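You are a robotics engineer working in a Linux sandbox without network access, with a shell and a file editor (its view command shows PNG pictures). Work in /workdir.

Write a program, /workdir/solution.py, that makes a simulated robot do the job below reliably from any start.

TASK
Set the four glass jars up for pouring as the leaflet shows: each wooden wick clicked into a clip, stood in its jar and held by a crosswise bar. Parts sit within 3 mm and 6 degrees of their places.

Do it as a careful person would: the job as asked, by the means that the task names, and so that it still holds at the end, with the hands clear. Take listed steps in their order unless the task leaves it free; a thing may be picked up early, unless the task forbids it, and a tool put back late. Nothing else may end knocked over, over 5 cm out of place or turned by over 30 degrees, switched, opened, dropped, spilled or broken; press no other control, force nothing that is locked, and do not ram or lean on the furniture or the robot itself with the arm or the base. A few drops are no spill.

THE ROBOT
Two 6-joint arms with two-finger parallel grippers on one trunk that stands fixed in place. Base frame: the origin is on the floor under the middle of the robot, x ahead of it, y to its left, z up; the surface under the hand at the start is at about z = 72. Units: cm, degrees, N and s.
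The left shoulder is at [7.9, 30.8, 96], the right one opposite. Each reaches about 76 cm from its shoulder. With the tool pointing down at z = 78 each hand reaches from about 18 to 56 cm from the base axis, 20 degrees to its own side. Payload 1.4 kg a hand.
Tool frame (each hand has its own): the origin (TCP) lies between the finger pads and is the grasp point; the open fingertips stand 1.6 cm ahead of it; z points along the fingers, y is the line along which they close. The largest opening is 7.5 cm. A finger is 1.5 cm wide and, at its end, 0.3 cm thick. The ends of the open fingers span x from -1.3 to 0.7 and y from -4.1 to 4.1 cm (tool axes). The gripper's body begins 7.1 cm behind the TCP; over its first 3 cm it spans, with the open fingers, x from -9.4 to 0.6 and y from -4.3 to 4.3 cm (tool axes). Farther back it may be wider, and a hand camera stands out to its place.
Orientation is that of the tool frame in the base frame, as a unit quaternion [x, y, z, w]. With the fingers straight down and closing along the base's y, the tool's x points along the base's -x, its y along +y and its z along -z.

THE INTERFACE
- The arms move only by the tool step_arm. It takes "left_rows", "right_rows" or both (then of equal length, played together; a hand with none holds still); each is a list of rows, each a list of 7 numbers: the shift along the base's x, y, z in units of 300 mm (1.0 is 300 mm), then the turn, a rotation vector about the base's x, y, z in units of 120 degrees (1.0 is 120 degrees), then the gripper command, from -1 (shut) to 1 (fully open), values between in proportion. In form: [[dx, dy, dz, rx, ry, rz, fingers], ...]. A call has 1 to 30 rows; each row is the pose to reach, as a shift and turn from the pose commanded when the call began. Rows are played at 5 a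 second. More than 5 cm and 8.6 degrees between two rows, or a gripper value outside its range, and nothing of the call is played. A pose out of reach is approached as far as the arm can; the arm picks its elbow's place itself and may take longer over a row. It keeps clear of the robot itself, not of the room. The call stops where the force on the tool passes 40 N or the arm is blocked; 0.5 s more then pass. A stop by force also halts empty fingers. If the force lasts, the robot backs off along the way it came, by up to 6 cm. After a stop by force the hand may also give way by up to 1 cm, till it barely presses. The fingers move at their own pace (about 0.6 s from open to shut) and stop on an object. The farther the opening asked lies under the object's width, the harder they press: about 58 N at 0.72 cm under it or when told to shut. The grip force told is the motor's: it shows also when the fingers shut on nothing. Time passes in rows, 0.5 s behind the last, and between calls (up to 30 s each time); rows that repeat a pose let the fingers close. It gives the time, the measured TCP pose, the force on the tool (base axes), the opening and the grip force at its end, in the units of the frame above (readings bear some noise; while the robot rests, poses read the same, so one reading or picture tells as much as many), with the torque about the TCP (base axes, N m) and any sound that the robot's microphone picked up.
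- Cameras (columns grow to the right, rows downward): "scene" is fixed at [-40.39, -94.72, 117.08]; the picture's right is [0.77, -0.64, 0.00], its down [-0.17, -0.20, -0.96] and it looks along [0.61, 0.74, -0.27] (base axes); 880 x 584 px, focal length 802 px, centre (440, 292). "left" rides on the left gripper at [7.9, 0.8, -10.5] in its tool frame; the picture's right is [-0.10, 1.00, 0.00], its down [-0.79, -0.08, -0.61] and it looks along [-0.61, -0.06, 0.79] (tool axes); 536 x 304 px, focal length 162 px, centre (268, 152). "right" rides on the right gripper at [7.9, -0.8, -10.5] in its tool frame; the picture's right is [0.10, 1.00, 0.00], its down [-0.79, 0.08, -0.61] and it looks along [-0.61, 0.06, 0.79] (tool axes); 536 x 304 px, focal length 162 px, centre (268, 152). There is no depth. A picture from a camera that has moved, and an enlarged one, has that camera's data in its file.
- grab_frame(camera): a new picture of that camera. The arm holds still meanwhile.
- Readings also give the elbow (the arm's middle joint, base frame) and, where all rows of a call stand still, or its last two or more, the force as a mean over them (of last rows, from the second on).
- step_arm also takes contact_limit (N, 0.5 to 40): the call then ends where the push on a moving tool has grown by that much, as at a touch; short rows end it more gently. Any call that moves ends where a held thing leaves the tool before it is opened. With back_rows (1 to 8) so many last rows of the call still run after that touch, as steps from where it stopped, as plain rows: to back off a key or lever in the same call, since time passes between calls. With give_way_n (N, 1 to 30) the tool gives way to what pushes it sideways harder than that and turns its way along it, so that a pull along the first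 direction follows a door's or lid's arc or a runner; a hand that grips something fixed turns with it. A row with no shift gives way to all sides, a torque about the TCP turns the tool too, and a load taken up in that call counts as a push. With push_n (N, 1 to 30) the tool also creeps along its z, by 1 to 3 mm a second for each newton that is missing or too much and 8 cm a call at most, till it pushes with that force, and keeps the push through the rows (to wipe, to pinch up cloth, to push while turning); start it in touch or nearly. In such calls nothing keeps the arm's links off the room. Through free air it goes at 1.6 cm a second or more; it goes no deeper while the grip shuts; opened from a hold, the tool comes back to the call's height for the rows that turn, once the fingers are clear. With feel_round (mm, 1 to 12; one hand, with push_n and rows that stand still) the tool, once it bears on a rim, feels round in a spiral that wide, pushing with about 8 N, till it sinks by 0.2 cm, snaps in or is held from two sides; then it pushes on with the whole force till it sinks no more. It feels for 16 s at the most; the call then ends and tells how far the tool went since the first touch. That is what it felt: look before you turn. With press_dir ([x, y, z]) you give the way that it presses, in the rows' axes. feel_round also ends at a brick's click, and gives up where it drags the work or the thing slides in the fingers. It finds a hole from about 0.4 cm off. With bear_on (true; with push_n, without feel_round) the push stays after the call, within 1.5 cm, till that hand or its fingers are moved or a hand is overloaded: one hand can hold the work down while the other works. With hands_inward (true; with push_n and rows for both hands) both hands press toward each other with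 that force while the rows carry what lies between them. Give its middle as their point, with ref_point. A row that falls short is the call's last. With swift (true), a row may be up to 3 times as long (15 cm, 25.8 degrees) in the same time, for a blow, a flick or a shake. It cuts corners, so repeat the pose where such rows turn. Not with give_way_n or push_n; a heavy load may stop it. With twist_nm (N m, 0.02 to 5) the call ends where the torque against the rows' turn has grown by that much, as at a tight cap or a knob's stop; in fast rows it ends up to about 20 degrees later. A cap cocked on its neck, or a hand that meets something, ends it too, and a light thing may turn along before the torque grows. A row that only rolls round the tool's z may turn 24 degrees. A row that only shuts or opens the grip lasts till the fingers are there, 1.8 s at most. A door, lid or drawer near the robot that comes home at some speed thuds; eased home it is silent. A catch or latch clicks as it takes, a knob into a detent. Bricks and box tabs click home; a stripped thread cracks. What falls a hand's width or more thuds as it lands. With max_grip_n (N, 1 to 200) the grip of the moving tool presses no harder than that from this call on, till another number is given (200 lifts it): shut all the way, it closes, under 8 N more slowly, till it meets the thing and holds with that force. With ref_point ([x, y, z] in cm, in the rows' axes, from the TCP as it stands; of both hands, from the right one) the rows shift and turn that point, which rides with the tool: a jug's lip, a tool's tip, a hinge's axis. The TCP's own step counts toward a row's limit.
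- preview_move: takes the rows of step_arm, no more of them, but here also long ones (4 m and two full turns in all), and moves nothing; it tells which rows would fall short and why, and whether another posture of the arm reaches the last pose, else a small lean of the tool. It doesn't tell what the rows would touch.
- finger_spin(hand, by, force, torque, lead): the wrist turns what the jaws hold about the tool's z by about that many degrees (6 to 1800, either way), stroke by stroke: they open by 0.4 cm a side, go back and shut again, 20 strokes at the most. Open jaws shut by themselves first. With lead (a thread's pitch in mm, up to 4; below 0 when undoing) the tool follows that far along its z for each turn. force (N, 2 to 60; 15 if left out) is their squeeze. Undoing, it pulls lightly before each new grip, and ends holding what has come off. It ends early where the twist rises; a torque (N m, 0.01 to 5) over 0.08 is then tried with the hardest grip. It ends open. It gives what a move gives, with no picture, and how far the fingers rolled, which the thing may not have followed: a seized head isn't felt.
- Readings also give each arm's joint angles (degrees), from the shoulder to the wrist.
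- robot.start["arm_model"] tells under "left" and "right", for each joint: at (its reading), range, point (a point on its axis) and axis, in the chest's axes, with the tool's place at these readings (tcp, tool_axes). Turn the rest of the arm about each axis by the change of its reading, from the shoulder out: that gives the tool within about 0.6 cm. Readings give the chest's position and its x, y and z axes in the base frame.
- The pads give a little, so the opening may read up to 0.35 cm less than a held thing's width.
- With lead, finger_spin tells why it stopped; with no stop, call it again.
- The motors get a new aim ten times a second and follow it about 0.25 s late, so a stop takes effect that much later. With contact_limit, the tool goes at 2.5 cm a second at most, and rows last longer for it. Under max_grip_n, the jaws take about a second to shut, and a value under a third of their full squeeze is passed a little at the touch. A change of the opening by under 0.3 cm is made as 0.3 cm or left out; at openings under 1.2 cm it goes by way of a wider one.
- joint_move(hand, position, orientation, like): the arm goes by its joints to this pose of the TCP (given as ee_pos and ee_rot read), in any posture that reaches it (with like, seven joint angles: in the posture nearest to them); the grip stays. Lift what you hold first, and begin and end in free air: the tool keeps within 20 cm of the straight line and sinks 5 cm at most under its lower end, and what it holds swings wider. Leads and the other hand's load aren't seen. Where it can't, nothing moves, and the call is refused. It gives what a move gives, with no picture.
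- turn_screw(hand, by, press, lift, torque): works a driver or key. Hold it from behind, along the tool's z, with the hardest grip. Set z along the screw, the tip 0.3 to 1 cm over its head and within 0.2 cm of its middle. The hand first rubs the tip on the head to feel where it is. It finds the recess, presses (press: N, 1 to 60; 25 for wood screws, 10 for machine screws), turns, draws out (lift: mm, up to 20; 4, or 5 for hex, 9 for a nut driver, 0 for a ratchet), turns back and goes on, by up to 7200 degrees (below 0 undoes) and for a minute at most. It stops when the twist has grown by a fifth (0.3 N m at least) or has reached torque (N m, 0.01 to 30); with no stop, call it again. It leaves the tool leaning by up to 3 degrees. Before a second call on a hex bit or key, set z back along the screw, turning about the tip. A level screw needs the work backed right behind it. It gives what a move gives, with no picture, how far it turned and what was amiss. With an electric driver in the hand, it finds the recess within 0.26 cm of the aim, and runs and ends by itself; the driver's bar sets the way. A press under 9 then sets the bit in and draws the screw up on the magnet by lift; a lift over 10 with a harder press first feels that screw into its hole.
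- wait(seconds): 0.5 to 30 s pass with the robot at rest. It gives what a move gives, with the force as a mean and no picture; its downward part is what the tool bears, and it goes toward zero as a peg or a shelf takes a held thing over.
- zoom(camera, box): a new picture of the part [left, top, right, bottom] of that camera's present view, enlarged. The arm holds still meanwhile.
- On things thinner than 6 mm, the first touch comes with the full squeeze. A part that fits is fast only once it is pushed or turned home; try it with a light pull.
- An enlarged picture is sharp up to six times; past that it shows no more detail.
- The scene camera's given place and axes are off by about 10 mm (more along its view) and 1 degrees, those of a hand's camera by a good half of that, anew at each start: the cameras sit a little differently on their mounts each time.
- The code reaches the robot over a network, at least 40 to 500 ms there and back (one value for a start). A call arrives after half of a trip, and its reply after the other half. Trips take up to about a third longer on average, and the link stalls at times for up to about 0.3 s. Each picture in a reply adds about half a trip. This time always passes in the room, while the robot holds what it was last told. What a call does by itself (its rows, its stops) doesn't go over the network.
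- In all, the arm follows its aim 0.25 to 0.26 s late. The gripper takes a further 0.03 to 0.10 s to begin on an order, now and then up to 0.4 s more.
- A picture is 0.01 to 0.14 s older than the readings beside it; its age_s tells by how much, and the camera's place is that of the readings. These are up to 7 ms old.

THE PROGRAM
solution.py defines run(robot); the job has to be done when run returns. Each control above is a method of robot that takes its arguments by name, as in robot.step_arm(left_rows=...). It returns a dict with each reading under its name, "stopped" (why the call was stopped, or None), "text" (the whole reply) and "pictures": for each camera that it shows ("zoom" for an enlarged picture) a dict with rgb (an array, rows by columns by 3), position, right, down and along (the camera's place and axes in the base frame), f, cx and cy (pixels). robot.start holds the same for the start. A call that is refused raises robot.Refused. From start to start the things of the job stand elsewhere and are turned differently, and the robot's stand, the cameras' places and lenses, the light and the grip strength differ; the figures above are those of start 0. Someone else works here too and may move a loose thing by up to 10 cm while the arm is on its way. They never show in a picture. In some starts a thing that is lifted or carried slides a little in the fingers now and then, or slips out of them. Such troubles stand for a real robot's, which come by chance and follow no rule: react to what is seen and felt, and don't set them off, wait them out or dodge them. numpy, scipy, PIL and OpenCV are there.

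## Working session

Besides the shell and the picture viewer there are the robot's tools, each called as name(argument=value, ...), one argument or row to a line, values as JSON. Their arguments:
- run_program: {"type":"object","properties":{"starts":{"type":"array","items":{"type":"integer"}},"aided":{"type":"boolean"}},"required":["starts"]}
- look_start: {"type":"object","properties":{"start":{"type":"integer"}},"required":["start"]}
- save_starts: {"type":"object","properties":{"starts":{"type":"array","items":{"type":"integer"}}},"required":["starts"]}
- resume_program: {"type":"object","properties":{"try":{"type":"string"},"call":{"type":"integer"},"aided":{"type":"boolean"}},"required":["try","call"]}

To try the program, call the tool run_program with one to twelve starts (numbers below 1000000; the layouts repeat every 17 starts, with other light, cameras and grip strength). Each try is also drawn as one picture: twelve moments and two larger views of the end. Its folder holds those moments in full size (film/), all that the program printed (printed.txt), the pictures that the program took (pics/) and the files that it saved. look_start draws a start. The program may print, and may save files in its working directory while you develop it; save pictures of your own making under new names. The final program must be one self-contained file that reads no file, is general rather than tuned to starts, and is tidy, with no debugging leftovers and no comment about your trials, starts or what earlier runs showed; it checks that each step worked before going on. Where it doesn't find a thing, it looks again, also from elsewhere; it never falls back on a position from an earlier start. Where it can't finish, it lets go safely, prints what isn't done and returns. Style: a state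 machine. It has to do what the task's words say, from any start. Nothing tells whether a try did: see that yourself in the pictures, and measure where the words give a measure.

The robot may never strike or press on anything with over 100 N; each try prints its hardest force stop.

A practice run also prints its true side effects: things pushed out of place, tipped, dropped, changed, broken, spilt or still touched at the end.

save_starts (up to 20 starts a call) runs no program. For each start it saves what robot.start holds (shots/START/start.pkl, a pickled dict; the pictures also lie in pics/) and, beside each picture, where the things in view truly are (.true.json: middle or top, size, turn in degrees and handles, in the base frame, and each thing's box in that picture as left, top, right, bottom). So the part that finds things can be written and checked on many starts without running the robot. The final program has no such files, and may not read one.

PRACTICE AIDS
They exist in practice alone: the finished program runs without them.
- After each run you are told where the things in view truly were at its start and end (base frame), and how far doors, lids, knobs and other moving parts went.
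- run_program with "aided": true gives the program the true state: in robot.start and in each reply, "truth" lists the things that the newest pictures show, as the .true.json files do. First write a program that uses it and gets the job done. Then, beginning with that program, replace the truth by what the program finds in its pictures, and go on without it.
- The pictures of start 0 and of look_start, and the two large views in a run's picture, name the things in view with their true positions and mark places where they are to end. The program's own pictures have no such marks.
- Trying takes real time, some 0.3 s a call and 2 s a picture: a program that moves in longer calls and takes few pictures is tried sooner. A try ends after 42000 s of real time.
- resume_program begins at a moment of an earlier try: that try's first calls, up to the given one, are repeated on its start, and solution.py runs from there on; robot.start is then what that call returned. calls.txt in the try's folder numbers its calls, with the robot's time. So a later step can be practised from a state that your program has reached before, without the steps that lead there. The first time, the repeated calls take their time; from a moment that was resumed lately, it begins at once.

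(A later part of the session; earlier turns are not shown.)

```bash
cd /workdir && wc -l src/*.py && cat build.sh && cat src/job.py
```

```text
   210 src/arm.py
    30 src/dbg.py
   148 src/geo.py
   112 src/hand.py
   579 src/job.py
   296 src/models.py
   295 src/scene.py
   230 src/shape.py
   260 src/sight.py
    38 src/t_body.py
    17 src/t_hyst.py
    32 src/t_ident.py
    18 src/t_j4.py
    22 src/t_kin.py
    19 src/t_lie.py
    50 src/t_move.py
    39 src/t_pics.py
    29 src/t_pics2.py
    18 src/t_ring.py
    20 src/t_snap.py
    26 src/t_survey.py
     5 src/t_tie.py
    68 src/t_wick.py
    62 src/view.py
  2623 total
#!/bin/bash
# ./build.sh [extra parts]  : debug build;   ./build.sh final : stripped build
cd /workdir; P="geo arm view shape models hand scene sight job"
if [ "$1" = final ]; then for p in $P; do grep -v '#D$' src/$p.py; done > solution.py
else for p in $P dbg "$@"; do cat src/$p.py; done > solution.py; fi
python3 -m py_compile solution.py


class Worker:
    """The moves and looks of which the steps are made, by the hand and for the thing that are now at work."""

    def __init__(self, robot):
        self.left, self.right = self.hands = Hand(robot, "left"), Hand(robot, "right")
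        self.scene = Scene()
        self.sight, self.planner = Sight(self.scene), Planner(self.scene, self.hands)
        self.hand, self.thing, self.grasp = self.left, None, None
        self.origin = None  # the pose of the tool at which its load can be put back
        self.clue = None    # a point near which something has gone missing

    def park(self, hand):
        side = np.sign(hand.shoulder[1])
        place = pose(tool_axes(30 * side), (27, 42 * side, TABLE + 26))
        if apart(hand.place, place) > 5:
            self.cross(hand, place, None)

    def travel(self, goal, opening=None):
        """Go to a pose once the other hand is out of the way."""
        self.park(self.right if self.hand is self.left else self.left)
        self.cross(self.hand, goal, opening)

    def cross(self, hand, goal, opening):
        """Go to a pose over whatever stands between, with room for the arm to sag on its way."""
        start, points = hand.place, hand_points(max(hand.width, opening or 0))
        if hand.load:
            points = np.vstack([points, apply(hand.held, hull_points(hand.load.kind))])
        for height in min(start[2, 3], goal[2, 3]) + np.arange(0, 24, 1.5):
            ways = [raised(end, max(height - end[2, 3], 0)) for end in (start, goal)]
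            step = gap(*ways)
            shares = np.linspace(0, 1, 4 + int(apart(*ways) / 1.5 + np.linalg.norm(step[3:]) / 0.15))[1:-1]
            cloud = np.vstack([apply(moved(ways[0], step * share), points) for share in shares])
            if self.scene.clearance(np.vstack([cloud, cloud - 1.4 * Z])) > 1 and cloud[:, 2].min() > TABLE + 3:
                break
        note('travel', hand.side, pz(goal @ pose(DOWN)), 'height', height, 'q', np.degrees(hand.solve(goal)[0]).round())  #D
        goals = [way for way, end in zip(ways, (start, goal)) if way[2, 3] > end[2, 3] + 0.3]
        hand.go(*goals, goal, speed=14 if hand.load else 24, opening=opening)

    def overlook(self, centre, distance=34.0, hands=None):
        """Bring a camera over a point: that of the hand with a load, or else the handiest."""
        options = []
        for hand in [self.hand] if self.hand.load else hands or self.hands:
            for yaw in (0, hand.bearing(pose(None, centre))):
                for lean in (0, 10, 20, 30):
                    axes = tool_axes(yaw, lean)
                    place = pose(axes, centre - axes @ (distance * unit((-0.25, 0, 1)) + hand.mount[:3, 3]))
                    options.append((hand.strain(place) + lean / 15 + abs(yaw) / 60, hand, place))
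        cost, hand, place = min(options, key=lambda option: option[0])
        if math.isinf(cost):
            raise Trouble("no hand can look there")
        self.hand = hand
        self.travel(place, None if hand.load else Arm.FULL)

    def anchor(self, base, half=0.0):
        if not self.sight.anchor(self.hand, base, half):
            raise Astray(base)

    def see(self, thing, half=0.4):
        if not self.sight.find(self.hand, thing, half):
            self.scene.things.remove(thing)
            self.scene.voids.append(thing.middle)
            self.lose(thing)
            raise Trouble(f"a {thing.kind.name} is not where it was")

    def lose(self, thing):
        thing.pocket, thing.done, self.clue = None, False, np.r_[thing.middle[:2], TABLE]
        self.scene.lost.append(thing)

    def see_load(self):
        if not (self.hand.gripping and self.sight.see_load(self.hand)):
            raise Trouble(f"the {self.thing.kind.name} is not seen in the hand")

    def foot(self):
        return self.hand.held[:3, 3]

    def steer(self, point, target, within, measure, landing=False, rounds=4):
        """Look and trim in turn, till a point of the tool is over the target."""
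        for attempt in range(rounds + 1):
            measure()
            error = np.linalg.norm(self.hand.miss(point(), target(), landing))
            note('steer', error, self.hand.miss(point(), target(), landing))  #D
            if error < (within * (1 + 0.2 * attempt) if attempt < rounds else 2 * within + 0.25):
                return
            if attempt < rounds:
                self.hand.trim(point(), target(), 0.8 * within, landing)
        raise Trouble(f"the {self.hand.side} hand does not come to its place")

    def settle(self, seat, within, measure):
        """Land the load on its seat, and again till it stands close enough. False if it does not go down."""
        hand = self.hand
        for attempt in range(5):
            self.steer(self.foot, lambda: seat[:3, 3], 0.7 * within, measure, True, 2)
            hand.land(self.foot(), seat[2, 3])
            measure()
            self.see_load()
            note('landed', deg(gap(seat, hand.carried)), hand.force)  #D
            if hand.carried[2, 3] > seat[2, 3] + 0.5:
                return False
            hand.ground(seat[2, 3])
            note('grounded', gap(seat, hand.carried)[:2])  #D
            if apart(seat, hand.carried) < within * (1 + 0.15 * attempt) or attempt == 4:
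                return True
            hand.go(hand.bringing(raised(seat, 0.45)), speed=3, free=False)

    def plug(self, seat, lip, measure):
        """Lower the load onto a seat that guides it from the height of its lip on. False if it does not go down."""
        hand = self.hand
        self.steer(self.foot, lambda: apply(seat, (lip - 0.1) * Z), 0.07, measure, True)
        hand.land(self.foot(), seat[2, 3] + lip - 0.4, 1.0)
        note('entered', deg(gap(seat, hand.carried)))  #D
        if hand.carried[2, 3] > seat[2, 3] + 0.2:
            hand.go(hand.bringing(raised(seat, -0.22)), speed=2.5, free=False)
        measure()
        self.see_load()
        note('seated', deg(gap(seat, hand.carried)), hand.force)  #D
        return hand.carried[2, 3] < seat[2, 3] + 0.4

    def take(self):
        """Shut the fingers on the thing, which then lies square between them."""
        hand, thing = self.hand, self.thing
        note('grasp error', deg(gap(thing.place @ self.grasp.tool, hand.place)))  #D
        hand.grasp, hand.held = self.grasp, inverse(hand.place) @ thing.place
        hand.grip(0, 6, max_grip_n=thing.kind.force)
        if not hand.gripping:
            raise Trouble(f"the fingers did not shut on the {thing.kind.name}")
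        hand.held, hand.load, thing.pocket, self.origin = hand.squared(), thing, None, hand.place
        self.scene.things.remove(thing)

    def let_go(self):
        hand, thing, grasp = self.hand, self.thing, self.hand.grasp
        hand.relax()
        hand.grip(min(grasp.opening, max(grasp.width + 1.2, 2.4)), 5)
        thing.place, hand.load = hand.carried, None
        self.scene.things.append(thing)
        if grasp.makeshift:
            hand.go(hand.place @ shift(0, 0, -3), speed=5, free=False)
        hand.go(raised(hand.place, thing.kind.hover), speed=7)

    def over_clip(self, clip, height):
        """The pose of the tool that holds the wick upright over a clip's plate."""
        return self.hand.bringing(raised(upright(*clip.place[:3, 3], heading(clip.place)), Clip.BASE + height))

    def thread(self, clip, attempt):
        """Lower the wick into a clip's slit. True if it rests there close enough to the middle."""
        hand = self.hand

        def offset():
            return apply(inverse(clip.place), hand.carried[:3, 3])

        def along_slit():
            across, aim = clip.place[:2, 1], apply(clip.place, 0.35 * Z)
            return aim + np.r_[across * (across @ hand.miss(self.foot(), aim, True)), 0]

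        self.steer(self.foot, lambda: clip.place[:3, 3], 0.12, lambda: self.see(clip))
        hand.go(self.over_clip(clip, 0.85), speed=3, free=False)
        self.see(clip, 1.0)
        note('funnel', offset())  #D
        if abs(offset()[1]) > 0.2:
            return False
        self.steer(self.foot, along_slit, 0.09, lambda: self.see(clip, 1.0), True, 1)
        hand.land(self.foot(), clip.place[2, 3] + Clip.REST)
        self.see(clip, 1.0)
        note('slit', offset())  #D
        if offset()[2] > 0.6:
            return False
        hand.ground(clip.place[2, 3] + Clip.REST)
        along = self.sight.wick_in(clip)
        note('slit grounded', offset(), 'seen', along)  #D
        if along is not None:
            hand.correct(clip.place[:3, 0] * (along - offset()[0]))
        within = 0.02 * attempt - 0.05 if along is None else 0.01 * attempt + 0.075
        return abs(offset()[0]) < within and abs(offset()[1]) < 0.15

    def press(self):
        """Push the held wick down ever harder, till it snaps or the wrist gives way."""
        hand, q = self.hand, self.hand.q
        for force in (8, 12, 16, 20, 24, 28):
            hand.bear(q, self.foot(), [force - 2, force, force])
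            if "snap" in hand.heard or np.abs(hand.q - q)[3:].max() > math.radians(2):
                break
        note('pressed', force, hand.heard, hand.force, np.degrees(hand.q - q))  #D
        hand.bear(q, self.foot(), [0.6 * force, 0.3 * force, 0])
        hand.relax()

    def recast(self, kind):
        """The held wick has gained a clip, or has left it behind."""
        hand, scene, foot = self.hand, self.scene, self.hand.carried
        if kind is WICK:
            scene.enter(CLIP, upright(*foot[:2, 3], scene.floor(CLIP, foot[:3, 3]), heading(foot)))
        else:
            scene.things = [thing for thing in scene.things if thing.kind is not CLIP or apart(thing.place, foot) > 1.2]
        self.thing.kind, self.thing.tried = kind, []
        grasp = min(kind.grasps, key=lambda grasp: np.linalg.norm(gap(grasp.tool, hand.grasp.tool)))
        hand.grasp, hand.held = grasp, hand.held @ shift(0, 0, Clip.BASE if kind is WICK else -Clip.BASE)

    def check(self, thing):
        """See whether a thing at a pocket stands as it should, and note that."""
        seat = self.scene.seat(thing.kind, thing.pocket)
        seen = self.sight.find(self.hand, thing, 0.6, 0.46)
        askew = 0 if thing.kind is JAR else wrap(heading(thing.place) - heading(seat), 180)
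        level = abs(thing.place[2, 3] - seat[2, 3]) < 0.45 and tilt(thing.place) < 4
        thing.done = seen and level and apart(seat, thing.place) < 0.24 and abs(askew) < 4
        note('RESULT', thing.kind.name, thing.pocket, gap(seat, thing.place)[:3], tilt(thing.place), askew, thing.done)  #D
        return thing.done

    def amiss(self, things, place):
        """Those things at a pocket that fail the check from two points beside a pose, where a wick's face shows."""
        along = self.scene.jig.place[:3, 0]
        along = along * np.sign(along @ (self.hand.shoulder - place[:3, 3]))
        for distance in (5.5, 8):
            if things:
                self.travel(pose(None, distance * along + 1.5 * Z) @ place)
                self.anchor(self.scene.jig, 2.5)
                things = [thing for thing in things if not self.check(thing)]
        if things and not self.check(self.scene.at_pocket(JAR, things[0].pocket)):
            for thing in self.scene.inserts(things[0].pocket):
                thing.done = False
        return things


class Job(Worker):
    """The state machine. Each state is a method that gives the next state."""
    STEPS = [(JAR, pocket) for pocket in (3, 2, 1, 0)] + [(kind, pocket) for kind in (STALK, BAR) for pocket in range(4)]
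    PATIENCE = 16   # so many rounds are given to one step

    def __init__(self, robot):
        super().__init__(robot)
        self.refused = robot.Refused
        self.kind, self.pocket = self.STEPS[0]
        self.target, self.trouble, self.reviewed = None, None, False
        self.rounds, self.searches = Counter(), Counter()
        self.posts = {}     # for each pocket, the hand that last worked there and its pose over the jig

    def run(self):
        state = self.explore
        while state:
            note('==', state.__name__, DBG.clock)  #D
            try:
                state = state()
            except (Trouble, self.refused) as trouble:
                note('TROUBLE', str(trouble))  #D
                print(trouble)
                self.trouble, state = trouble, self.recover

    @property
    def step(self):
        return self.kind, self.pocket

    def explore(self):
        """Calibrate the cameras; find the jig with the left one and the mat with the right one."""
        scene, places = self.scene, []
        for hand, y, kind, guess in ((self.left, 30, JIG, upright(45, 18, TABLE, -90)),
                                     (self.right, -17, KIT, upright(50, -15, TABLE, 0))):
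            calibrated, place = False, None
            for ahead, aside in ((0, 0), (5, -7), (-4, 6), (7, 5), (-4, -8)):
                hand.go(pose(tool_axes(), (33 + ahead, y + aside, TABLE + 28)), speed=24, opening=Arm.FULL)
                calibrated = calibrated or hand.calibrate()
                place = self.sight.discover(hand, kind, guess, (18, 22)) if calibrated else None
                if place is not None:
                    break
            else:
                print(f"the {kind.name} is not found")
                return self.finish
            places.append(place)
        post = self.left.told[:3, 3]
        scene.jig, scene.kit = Thing(JIG, places[0]), Thing(KIT, places[1])
        scene.things += [Thing(WICK, place) for place in scene.homes(WICK)]
        centre = apply(scene.kit.place, Kit.MIDDLE)
        self.overlook(centre, hands=[self.right])
        self.anchor(scene.kit, 3)
        note('before', pz(scene.jig.place), pz(scene.kit.place))  #D
        self.sight.tie(self.right, self.left, post)
        note('after', pz(scene.jig.place), pz(scene.kit.place))  #D
        self.sight.scan(self.right, centre, (BAR, CLIP))
        return self.choose

    def choose(self):
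        """Take the leaflet's next step that is not done yet, and the easiest thing for it."""
        scene = self.scene
        hopeless = [pocket for (_, pocket), rounds in self.rounds.items() if rounds > self.PATIENCE]
        todo = [step for step in self.STEPS if not scene.seated(*step) and step[1] not in hopeless]
        if not todo:
            return self.finish if self.reviewed else self.review
        self.kind, self.pocket = todo[0]
        self.rounds[self.step] += 1
        if self.kind is JAR and not self.searches[self.step]:
            return self.search
        wrong = [thing for thing in scene.things if thing.pocket == self.pocket and not thing.done]
        wanted = [scene.loose(self.kind)]
        if self.kind is STALK and scene.loose(WICK):
            wanted += [scene.loose(WICK), scene.loose(CLIP)]
        for things in [[max(wrong, key=lambda thing: thing.kind.seat)]] if wrong else wanted:
            cost, hand, self.thing, self.grasp = self.planner.fetching(things, self.pocket)
            if hand:
                self.hand = hand
                note('chosen', self.pocket, hand.side, self.thing.kind.name, cost, pz(self.thing.place), 'lean', tilt(self.grasp.tool @ pose(DOWN)))  #D
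                return self.pull if scene.racked(self.thing) else self.fetch
        return self.search

    def search(self):
        """Look for things near a clue, or else where such things lie, each time from elsewhere."""
        scene, count = self.scene, self.searches[self.step]
        self.searches[self.step] += 1
        mat, jig = apply(scene.kit.place, Kit.MIDDLE), scene.jig.place[:3, 3] - 4 * X
        tray = apply(scene.jig.place, (-8, 0, 0)) + 22 * Y
        centres = [tray, tray, jig] if self.kind is JAR else [mat, (mat + jig) / 2, jig]
        centre = centres[count % 3] if self.clue is None else self.clue
        centre, self.clue = centre + turn(Z, 140 * count) @ X * min(count, 4), None
        self.overlook(centre, 36 - 3 * (count % 4))
        self.anchor(scene.bases(centre)[0], 3)
        loads = [self.hand.load.kind] if self.hand.load else []
        for kind in (JAR,) if self.kind is JAR else (STALK, WICK, BAR):
            self.sight.visit_homes(self.hand, centre, kind)
        held = {STALK, WICK, CLIP} if STALK in loads else {STALK, WICK} if WICK in loads else set(loads)
        missing = [kind for kind in (STALK, BAR, CLIP) if scene.missing(kind) > (kind in held)]
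        self.sight.scan(self.hand, centre, [JAR] if self.kind is JAR else missing or [BAR, CLIP])
        return self.resume

    def resume(self):
        if self.clue is not None:
            return self.search
        return self.deliver if self.hand.load else self.choose

    def fetch(self):
        """Take a thing that stands free."""
        hand, thing, kind, scene = self.hand, self.thing, self.thing.kind, self.scene
        planned = thing.place
        self.travel(thing.hover(self.grasp), self.grasp.opening)
        on_tray = kind is JAR and scene.toward_tray(thing.middle) > 0 and scene.beside_jig(thing.middle) > 3
        if not on_tray:
            self.sight.orient(hand, thing.middle, 2.5)
        self.see(thing, 2.5)
        if on_tray and tilt(thing.place) < 5:
            thing.place = hand.level(thing.place, TABLE + TRAY)
            scene.stands.append(thing.place)
        if np.linalg.norm(gap(planned, thing.place) / np.repeat([2.2, 0.35], 3)) > 1:
            self.clue = np.r_[thing.middle[:2], TABLE]
            return self.resume
        if np.linalg.norm(gap(hand.place, thing.hover(self.grasp)) / np.repeat([0.4, 0.04], 3)) > 1:
            hand.go(thing.hover(self.grasp), speed=10)
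            self.see(thing, 0.8)
        goal = thing.place @ self.grasp.tool
        hand.go(goal)
        if hand.place[2, 3] > goal[2, 3] + 0.35:
            hand.land(np.zeros(3), goal[2, 3], 0)
        self.steer(lambda: Z / 2, lambda: apply(thing.place @ self.grasp.tool, Z / 2), 0.15 if kind is STALK else 0.2,
                   lambda: self.see(thing))
        self.take()
        hand.go(raised(hand.place, kind.lift), speed=5)
        return self.deliver

    def pull(self):
        """Draw a wick out of the rack, square to its slot."""
        hand, wick, kit = self.hand, self.thing, self.scene.kit
        goal, point = wick.place @ self.grasp.tool, apply(inverse(self.grasp.tool), 2 * Z)
        self.travel(raised(goal, WICK.hover), self.grasp.opening)
        self.anchor(kit, 2.5)
        hand.go(raised(goal, WICK.hover - 0.6), speed=8)
        self.anchor(kit)
        hand.go(goal)
        self.anchor(kit)
        if np.linalg.norm(gap(hand.place, goal)[3:]) > math.radians(1.0):
            hand.go(goal)
        self.steer(lambda: point, lambda: apply(wick.place, 2 * Z), 0.1, lambda: self.anchor(kit))
        self.take()
        gripped = hand.q
        hand.go(raised(hand.place, 4.5), speed=4, free=False)
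        if not self.sight.anchor(hand, kit) or hand.carried[2, 3] < wick.place[2, 3] + 2.8:
            hand.follow(np.linspace(hand.q, gripped, 9)[1:], free=False)
            hand.grip(self.grasp.opening)
            hand.load = None
            self.scene.things.append(wick)
            raise Trouble("the wick did not come out of the rack")
        self.origin = shift(-3.5, 0, 0) @ self.origin
        return self.deliver

    def deliver(self):
        """See what is held and send it on: a wick to a clip, the rest to the pocket or to a spot for the other hand."""
        hand, thing, planner = self.hand, self.thing, self.planner
        if thing.kind in (WICK, STALK):
            self.sight.see_load(hand)
            kind = STALK if self.sight.clip_on(hand) > (0.42 if thing.kind is STALK else 0.6) else WICK
            if kind is not thing.kind:
                self.recast(kind)
        self.see_load()
        patient = self.rounds[self.step] <= self.PATIENCE
        if thing.kind is WICK:
            return self.click if patient else self.put_back
        if thing.kind is JAR and np.linalg.norm(gap(hand.grasp.tool, hand.hold.tool) / np.repeat([1.8, 0.3], 3)) > 1:
            return self.put_back
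        direct, self.target = math.inf, None
        ready = thing.kind is self.kind and (thing.kind is not BAR or self.scene.seated(STALK, self.pocket))
        if patient and ready and len(thing.tried) % 3 < 2:
            direct, self.target = planner.seating(hand, thing, hand.hold, self.pocket)
        note('seating', direct)  #D
        if direct < Planner.RELAY + 0.5:
            return self.install
        relay, spot = planner.relaying(hand, thing, hand.hold, self.pocket)
        note('relaying', relay)  #D
        if direct < relay + Planner.RELAY:
            return self.install
        if spot is None:
            thing.tried.append(self.grasp)
            return self.put_back
        self.target = spot
        return self.set_down

    def click(self):
        """Push the wick into a clip till it snaps."""
        hand, scene = self.hand, self.scene
        cost, place, clip = self.planner.clicking(hand, self.thing, hand.hold, scene.ready_clips() or scene.loose(CLIP))
        if math.isinf(cost):
            self.rounds[self.step] += 1
            return self.search
        clip.place = place
        self.origin = self.over_clip(clip, 0)
        self.travel(self.over_clip(clip, 3.4))
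        self.sight.orient(hand, clip.middle, 2.5)
        self.see(clip, 2.5)
        if tilt(clip.place) > 10:
            raise Trouble("the clip does not lie flat")
        self.sight.see_tip(hand)
        self.see_load()
        hand.heard, presses = "", 0
        for attempt in range(7):
            hand.go(self.over_clip(clip, 1.9), speed=5)
            if "snap" in hand.heard or presses == 2:
                break
            if self.thread(clip, attempt):
                presses += 1
                self.press()
        if "snap" not in hand.heard:
            clip.tried.append(hand.grasp)
            raise Trouble("the wick did not click")
        self.recast(STALK)
        hand.go(self.over_clip(clip, 3), speed=5)
        return self.deliver

    def set_down(self):
        """Stand the load on a free spot. A spot at which this fails is not used again."""
        hand, thing, grasp, scene, point = self.hand, self.thing, self.hand.grasp, self.scene, self.target[:3, 3]
        scene.blocked.append(self.target)
        self.travel(hand.bringing(raised(self.target, thing.kind.lift)))
        self.sight.orient(hand, point, 2.5)
        self.see_load()
        hand.go(hand.bringing(raised(self.target, 0.5)))
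        if grasp.makeshift:
            hand.land(self.foot(), point[2] - 0.3)
        elif not self.settle(self.target, 0.7, lambda: self.sight.orient(hand, point)):
            raise Trouble(f"the {thing.kind.name} does not come down on the table")
        self.let_go()
        if grasp.makeshift:
            thing.place = thing.place @ inverse(grasp.release) @ grasp.rest
        else:
            self.see(thing, 1.2)
        scene.blocked.pop()
        thing.tried = []
        return self.choose

    def install(self):
        """Put the load in its place at the pocket."""
        hand, thing, kind, jig, seat = self.hand, self.thing, self.thing.kind, self.scene.jig, self.target

        def over(height):
            return hand.bringing(raised(seat, height))

        def measure():
            self.anchor(jig)

        stalk = self.scene.at_pocket(STALK, self.pocket)
        if kind is BAR and self.amiss([stalk], over(kind.approach)):
            raise Trouble("the wick does not stand ready for its bar")
        self.travel(over(kind.approach))
        self.anchor(jig, 2.5)
        self.see_load()
        hand.go(over(kind.entry + 0.6))
        if kind is JAR:
            down = self.plug(seat, kind.entry, measure)
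        elif kind is STALK:
            self.steer(self.foot, lambda: seat[:3, 3], 0.4, measure)
            hand.go(over(0.6))
            down = self.settle(seat, 0.11, measure)
        else:
            self.steer(self.foot, lambda: apply(stalk.place, Stalk.HEIGHT * Z), 0.13, measure)
            hand.go(over(1.0), speed=3, free=False)
            down = self.plug(seat, Bar.SLAB, measure)
        if not down:
            raise Trouble(f"the {kind.name} does not go down to its place")
        thing.pocket = self.pocket
        self.let_go()
        return self.inspect

    def inspect(self):
        """See that the thing sits at its place, and that a bar holds its wick."""
        hand, thing, scene = self.hand, self.thing, self.scene
        if thing.kind is JAR:
            self.anchor(scene.jig)
            amiss = not self.check(thing)
        else:
            self.posts[self.pocket] = hand, inverse(scene.jig.place) @ hand.place
            amiss = self.amiss(scene.inserts(self.pocket), hand.place)
        if amiss:
            thing.done = False
            raise Trouble(f"the {thing.kind.name} does not sit right")
        return self.choose

    def review(self):
        """Look the whole work over once more; what is amiss is done again."""
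        scene = self.scene
        self.reviewed = True
        for pocket, (self.hand, post) in sorted(self.posts.items()):
            if scene.seated(BAR, pocket) and self.amiss(scene.inserts(pocket), scene.jig.place @ post):
                scene.at_pocket(BAR, pocket).done = self.reviewed = False
        return self.choose

    def recover(self):
        """After trouble: see what the hand still holds, and get it clear."""
        hand, trouble = self.hand, self.trouble
        self.rounds[self.step] += 1
        if self.rounds[self.step] > self.PATIENCE + 8 or self.scene.jig is None:
            return self.finish
        if self.thing:
            self.thing.tried.append(self.grasp)
        hand.relax()
        if hand.load and not isinstance(trouble, Slip):
            hand.go(raised(hand.place, np.clip(TABLE + 13 - hand.carried[2, 3], 0.5, 4)), speed=4, free=False)
            seen = hand.gripping and self.sight.see_load(hand)
            if seen and self.rounds[self.step] <= self.PATIENCE + 4:
                return self.relocate if isinstance(trouble, Astray) else self.resume
            if seen or hand.gripping and hand.grasp.width > 0.6:
                return self.put_back
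        if hand.load:
            hand.load.place = hand.carried
            self.lose(hand.load)
            hand.load = None
        hand.grip(min(max(hand.opening, hand.width + 1.2, 2.4), Arm.FULL))
        hand.go(raised(hand.place, max(TABLE + 15 - hand.place[2, 3], 1)), speed=7)
        return self.relocate if isinstance(trouble, Astray) else self.resume

    def relocate(self):
        """Look for the jig or the mat from farther off; it may have been moved."""
        base, count = self.trouble.base, self.rounds[self.step]
        centre = apply(base.place, Kit.MIDDLE if base.kind is KIT else (0, 0, 0))
        self.overlook(centre + turn(Z, 140 * count) @ X * 4)
        self.hand.offset = np.zeros(3)
        if not self.sight.anchor(self.hand, base, 3):
            place = self.sight.discover(self.hand, base.kind, base.place, (12, 12))
            if place is None:
                raise Astray(base)
            self.scene.move_base(base, place)
        return self.resume

    def put_back(self):
        """Lower the load where it came from, however it now sits in the fingers, and let go."""
        hand, kind = self.hand, self.thing.kind
        corners = apply(self.origin @ hand.held, kind.shape.corners)
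        floor = max(self.scene.floor(kind, corners.mean(0)), TABLE + TRAY * (kind is JAR))
        goal = raised(self.origin, floor - corners[:, 2].min())
        self.travel(raised(goal, kind.lift))
        hand.go(raised(goal, 0.4), speed=4, free=False)
        hand.land(np.zeros(3), goal[2, 3] - 0.2)
        self.let_go()
        self.thing.pocket = self.scene.pocket_at(self.thing.middle)
        return self.choose

    def finish(self):
        """Get the hands clear and tell what is not done."""
        for hand in self.hands if self.scene.jig else ():
            with suppress(Trouble, self.refused):
                self.park(hand)
        undone = [f"{kind.name} at pocket {pocket + 1}" for kind, pocket in self.STEPS if not self.scene.seated(kind, pocket)]
        print("not done: " + ", ".join(undone) if undone else "all four jars are set up")


def run(robot):
    robot = Spy(robot)  #D
    Job(robot).run()
```

```bash
cd /workdir && cat src/arm.py && cat src/hand.py
```

```text
class Trouble(Exception):
    """A step did not come out as it should."""


class Slip(Trouble):
    """The held thing has left the fingers."""


class Astray(Trouble):
    """The jig or the mat is not seen where it was."""

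    def __init__(self, base):
        super().__init__(f"the {base.kind.name} is not seen where it was")
        self.base = base


class Arm:
    """One arm. Its soft joints stick, so every move is led by the joints' friction."""
    LEADS = np.radians([[0.38, 0.8, 0.8, 0.5, 0.8, 0.75], [-0.36, -1.9, -0.75, -0.95, -0.7, -0.76]])
    STIFFNESS = np.array([80.0, 80.0, 80.0, 40.0, 10.0, 10.0])
    LEAST = np.radians([0.03, 0.05, 0.05, 0.05, 0.05, 0.1])
    BACK = math.radians(0.6)
    ROW = np.repeat([30, math.radians(120)], 3)
    FULL = 7.5

    def __init__(self, robot, side):
        self.robot, self.side = robot, side
        self.chain = Chain(robot.start, side)
        self.leads, self.wrist_lead = self.LEADS.copy(), math.radians(-1.1)
        self.offset, self.twist = np.zeros(3), np.zeros(3)
        self.read(robot.start)
        self.aim_q, self.adrift = self.q.copy(), False
        self.opening, self.heard = self.FULL, ""

    def read(self, reply):
        side = self.side
        seen = pose(Rotation.from_quat(reply[side + "_ee_rot"]).as_matrix(), reply[side + "_ee_pos"])
        q = np.radians(reply[side + "_joint angles"])[Chain.USED]
        tool, jacobian, _ = self.chain.state(q)
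        weight = np.array([1 / 0.012] * 3 + [1 / 0.0008] * 3)
        a = np.vstack([jacobian * weight[:, None], np.eye(6) / 0.0006])
        self.q = q + np.linalg.lstsq(a, np.r_[gap(tool, seen) * weight, np.zeros(6)], rcond=None)[0]
        self.width = reply[side + "_width"]
        self.force = np.array(reply[side + "_contact_force"], float)  #D

    def fix(self, q):
        """How far the true pose of the tool lies from the one that the angles q tell."""
        return np.r_[self.offset, self.chain.state(q)[1][3:, 3:] @ self.twist]

    def place_at(self, q):
        return moved(self.chain.forward(q), self.fix(q))

    @property
    def place(self):
        return self.place_at(self.q)

    @property
    def told(self):
        """The pose of the tool by the motors alone."""
        return self.chain.forward(self.q)

    def mend(self, place):
        """The tool is now known to stand at this pose."""
        tool, jacobian, _ = self.chain.state(self.q)
        step = gap(tool, place)
        self.offset, self.twist = step[:3], np.linalg.solve(jacobian[3:, 3:], step[3:])

    def solve(self, goal, q=None):
        if q is None:
            q = self.chain.solve(goal, Chain.REST)[0]
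        return self.chain.solve(moved(goal, -self.fix(q)), q)

    def halve(self, first, last):
        """Joint angles from first to last, in steps that are short enough for a row."""
        step = gap(self.chain.forward(first), self.chain.forward(last))
        if np.linalg.norm(step[:3]) < 4.7 and np.linalg.norm(step[3:]) < 0.14:
            return [last]
        return self.halve(first, (first + last) / 2) + self.halve((first + last) / 2, last)

    def rejoin(self):
        """After a move that fell short the robot's aim is not known: name one where the arm stands."""
        self.aim_q = self.q + self.lead(0)
        aim, like = self.chain.forward(self.aim_q), np.zeros(7)
        like[Chain.USED] = np.degrees(self.q)
        with suppress(self.robot.Refused):
            self.read(self.robot.joint_move(hand=self.side, position=aim[:3, 3].tolist(), like=like.tolist(),
                                            orientation=Rotation.from_matrix(aim[:3, :3]).as_quat().tolist()))
            self.adrift = False

    def play(self, aims, opening=None, **options):
        """Play a list of joint aims, one a row."""
        if self.adrift:
            self.rejoin()
        self.opening = self.opening if opening is None else opening
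        grip = np.clip(2 * self.opening / self.FULL - 1, -1, 1)
        steps = [q for ends in zip([self.aim_q] + aims, aims) for q in self.halve(*ends)]
        for first in range(0, len(steps), 30):
            origin, batch = self.chain.forward(self.aim_q), steps[first:first + 30]
            rows = [[*gap(origin, self.chain.forward(q)) / self.ROW, grip] for q in batch]
            reply = self.robot.step_arm(**{self.side + "_rows": np.array(rows).tolist()}, **options)
            self.read(reply)
            self.heard += str(reply.get("heard") or "")
            self.aim_q = self.q.copy() if reply["stopped"] else batch[-1]
            if reply["stopped"]:
                trouble = Slip if "left the tool" in reply["stopped"] else Trouble
                raise trouble(f"the {self.side} arm {reply['stopped']}")
            if "out of reach" in reply["text"]:
                self.adrift = True
                raise Trouble(f"the {self.side} arm fell short of its aim")

    def line(self, goals, speed):
        """Joint angles, one set a row, along straight lines through the goals."""
        path, first = [], self.q
        for goal in goals:
            last = self.solve(goal, self.solve(goal)[0])[0]
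            start = self.place_at(first)
            way = goal[:3, 3] - start[:3, 3]
            length = max(np.linalg.norm(way), np.abs(last - first).max() * 22)
            count = max(2, math.ceil(length / speed * 6.5))
            for s in np.arange(1, count + 1) / count:
                s = 0.5 * s + 0.5 * s * s * (3 - 2 * s)
                q = first + (last - first) * s
                path.append(self.solve(pose(self.place_at(q)[:3, :3], start[:3, 3] + way * s), q)[0])
            first = last
        return path

    def lead(self, push):
        """How far the aims must lie off the joints to move them that way; 0 leaves a joint slack."""
        return self.leads.mean(0) + push * (self.leads[0] - self.leads[1]) / 2

    def learn(self, push, miss):
        for row, way in zip(self.leads, (1, -1)):
            row -= np.clip(miss, -0.008, 0.008) * np.where(push == way, 0.45, 0.1 * np.abs(push))
        self.leads = np.clip(self.leads, self.LEADS - 0.025, self.LEADS + 0.025)

    def follow(self, path, opening=None, free=True):
        """Lead the sticking joints along a path and leave them slack at its end; learn from free moves."""
        path = np.array([self.q] + list(path))
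        push, aims, mark = np.zeros(6), [], path[0].copy()
        for i in range(1, len(path)):
            ahead = path[min(i + 1, len(path) - 1)] - mark
            going = np.abs(ahead) > self.LEAST
            push = np.where(going, np.sign(ahead), push)
            mark = np.where(going, path[i], mark)
            if i == 1:
                aims.append(path[0] + self.lead(0.8 * push))
            aims.append(path[i] + self.lead(push))
        self.play(aims + [aims[-1], path[-1] + self.lead(0)], opening)
        note('  miss', np.degrees(self.q - path[-1]), push, gap(self.place_at(path[-1]), self.place)[:3], self.force)  #D
        if free:
            self.learn(push, self.q - path[-1])

    def go(self, *goals, speed=6.0, **options):
        self.follow(self.line(goals, speed), **options)

    def motions(self, point):
        """How a point that rides with the tool moves with each joint."""
        tool, jacobian, _ = self.chain.state(self.q)
        return jacobian[:3] + np.cross(jacobian[3:].T, tool[:3, :3] @ point).T

    def miss(self, point, target, landing):
        """How far a point of the tool lies beside the target: now, or once the shoulder has lowered it."""
        way = apply(self.place, point) - target
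        arc = self.motions(point)[:, 1]
        return (way - arc * way[2] / arc[2] * landing)[:2]

    def trim(self, point, target, within, landing):
        """Bring a point of the tool over the target by the base joint and the wrist, which move finest.

        The wrist jumps as it breaks loose, so it always backs off first and comes in from the same side.
        """
        base, wrist = np.eye(6)[[0, 3]]
        extra = 0.0
        for _ in range(4):
            motions, error = self.motions(point), self.miss(point, target, landing)
            if np.linalg.norm(error) < within:
                return
            flat = (motions[:2] - np.outer(motions[:2, 1], motions[2]) / motions[2, 1] * landing)[:, [0, 3]]
            steps = -np.linalg.solve(flat, error)
            swing, bend = steps * (np.abs(steps) * np.linalg.norm(flat, axis=0) > 0.6 * within)
            start, goal, way = self.q, self.q + swing * base + bend * wrist, np.sign(swing) * base
            extra *= extra * swing > 0
            back = start + self.lead(0.8 * way)
            if bend and bend > -self.BACK:
                back += wrist * (bend + self.BACK + self.lead(1.5)[3] - self.lead(0)[3])
            aim = goal + self.lead(way) + extra * base + bool(bend) * wrist * (self.wrist_lead - self.lead(0))
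            self.play([back, back, aim, aim, goal + self.lead(0)])
            self.wrist_lead -= bool(bend) * 0.5 * np.clip(self.q[3] - goal[3], -0.007, 0.007)
            extra += np.sign(swing) * math.radians(0.08) * (abs(self.q[0] - start[0]) < 0.3 * abs(swing))
            note('  trim', error, np.degrees([swing, bend]), np.degrees(self.q - start), np.degrees(self.wrist_lead))  #D

    def land(self, point, height, force=2.0):
        """Lower a point of the tool to a height by the shoulder alone, and on with a light force."""
        sink, shoulder = -self.motions(point)[2, 1], np.eye(6)[1]
        angle = max(apply(self.place, point)[2] - height, 0.0) / sink + sink / 100 / self.STIFFNESS[1] * force
        aims = [self.q + self.lead(shoulder) + shoulder * part for part in np.linspace(0, angle, 3 + int(angle / 0.006))]
        self.play(aims + aims[-1:])

    def bear(self, q, point, forces):
        """Press a point of the tool down, with one force a row. Only the shoulder is led; the rest stick."""
        each = -self.motions(point)[2] / 100 / self.STIFFNESS
        self.play([q + each * force + self.lead(np.eye(6)[1]) for force in forces])

    def relax(self):
        self.play([self.q + self.lead(0)] * 2)

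    def grip(self, opening, rows=4, **options):
        self.play([self.aim_q] * rows, opening, **options)


class Hand(Arm):
    """An arm with its camera, and the thing that it holds (load) by a grasp, at a pose in the tool frame (held)."""
    WRIST = (-4.3, 0.0, -24.0)

    def __init__(self, robot, side):
        super().__init__(robot, side)
        self.wide = View(robot.start["pictures"][side])
        self.mount = inverse(self.place) @ self.wide.eye
        self.shoulder = np.r_[self.chain.points[0, :2], self.chain.points[1, 2]]
        self.load, self.grasp, self.held = None, None, None

    def look(self, points=None, margin=1.0, hide=()):
        """A picture, enlarged so that it just holds the points, without the gripper and the bodies to hide."""
        eye = self.place @ self.mount
        if points is None:
            picture = self.robot.grab_frame(camera=self.side)["pictures"][self.side]
        else:
            self.wide.eye, size = eye, self.wide.size
            pixels = self.wide.project(points).reshape(-1, 2)
            pad = margin * float(self.wide.scale(np.reshape(points, (-1, 3)).mean(0)))
            low, high = np.clip(pixels.min(0) - pad, 0, size), np.clip(pixels.max(0) + pad, 0, size)
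            half = size / 2 * np.clip(np.max((high - low) / size), 1 / 6, 1)
            middle = np.clip((low + high) / 2, half, size - half)
            box = np.r_[middle - half, middle + half].tolist()
            picture = self.robot.zoom(camera=self.side, box=box)["pictures"]["zoom"]
        view = View(picture, eye)
        if hide is not None:
            for corners in [apply(self.place, block) for block in gripper_blocks(self.width)] + list(hide):
                view.hide(corners)
        return view

    def calibrate(self):
        """Find how the camera sits on the hand from the outlines of the open fingers."""
        pivot = pose(None, self.mount[:3, 3])
        shape, spread = Fingers(self.width, pivot[:3, 3]), (0.7,) * 6
        views = [self.look(apply(self.place @ pivot, shape.points), 1.0, None)]
        views += [self.look(apply(self.place, (-0.5, side * self.width / 2, 0.0)), 3.2, None) for side in (-1, 1)]
        for view in views:
            view.eye = self.mount
        fits = [track(views[:1], shape, pivot, spread, (12,), shift(x, y, 0) @ pivot)
                for x in np.arange(-1, 1.1, 0.5) for y in np.arange(-1.5, 1.6, 0.5)]
        fits = sorted(fits, key=lambda fit: -fit.score)[:4]
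        fit = best([track(views[:1], shape, pivot, spread, (8, 4, 2), fit.place) for fit in fits])
        fit = track(views, shape, pivot, spread, (4, 2, 2), fit.place)
        note('calibrate', self.side, fit.score, deg(gap(pivot, fit.place)))  #D
        if fit.score > 0.5:
            self.mount = pivot @ inverse(fit.place) @ self.mount
        return fit.score > 0.5

    def level(self, seen, height):
        """A thing seen at this pose stands upright at this height: mend the hand's pose. Gives the thing's."""
        before = self.place
        after = pose(rot(np.cross(seen[:3, 2], Z)) @ before[:3, :3], before[:3, 3])
        thing = after @ inverse(before) @ seen
        self.mend(raised(after, height - thing[2, 3]))
        return upright(*thing[:2, 3], height, heading(thing))

    def squared(self):
        """The held pose without what flat pads rule out: it can only slide and turn in their plane."""
        square = inverse(self.grasp.tool)
        return moved(square, gap(square, self.held) * (1, 0, 1, 0, 1, 0))

    def correct(self, way):
        """The load lies so far from where it was thought to lie."""
        self.held = inverse(self.place) @ pose(None, way) @ self.carried

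    def ground(self, height):
        """The load rests at this height, so it lies that much nearer or farther along the line of sight."""
        foot, eye = self.carried[:3, 3], (self.place @ self.mount)[:3, 3]
        self.correct((eye - foot) * (height - foot[2]) / (eye[2] - foot[2]))

    @property
    def gripping(self):
        """Whether the fingers stand as far apart as they do on the load."""
        return abs(self.width - self.grasp.width) < 0.5

    @property
    def carried(self):
        """The pose of the load."""
        return self.place @ self.held

    @property
    def hold(self):
        """The grasp as it has come out."""
        return replace(self.grasp, tool=inverse(self.held))

    def bringing(self, place):
        """The pose of the tool that puts the load at this pose."""
        return place @ inverse(self.held)

    def bearing(self, place):
        return math.degrees(math.atan2(*(place[:2, 3] - self.shoulder[:2])[::-1]))

    def aside(self, place):
        """How far a pose of the tool is turned from the way that the arm points."""
        return abs(wrap(heading(place) + 180 - self.bearing(place)))

    def stretch(self, place):
        """How far the wrist lies from the shoulder at a pose of the tool."""
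        return float(np.linalg.norm(apply(place, self.WRIST) - self.shoulder))

    def strain(self, place):
        """How awkward a pose of the tool is for the arm; infinite if it is out of reach."""
        if self.stretch(place) > 54:
            return math.inf
        q, left = self.chain.solve(place, Chain.REST)
        room = np.degrees(np.minimum(q - self.chain.limits[:, 0], self.chain.limits[:, 1] - q))
        if left > 0.05 or room.min() < 5 or room[2] < 28:
            return math.inf
        return float(np.sum((np.maximum(np.array([25, 25, 64, 25, 25, 25]) - room, 0) / 18) ** 2))
```

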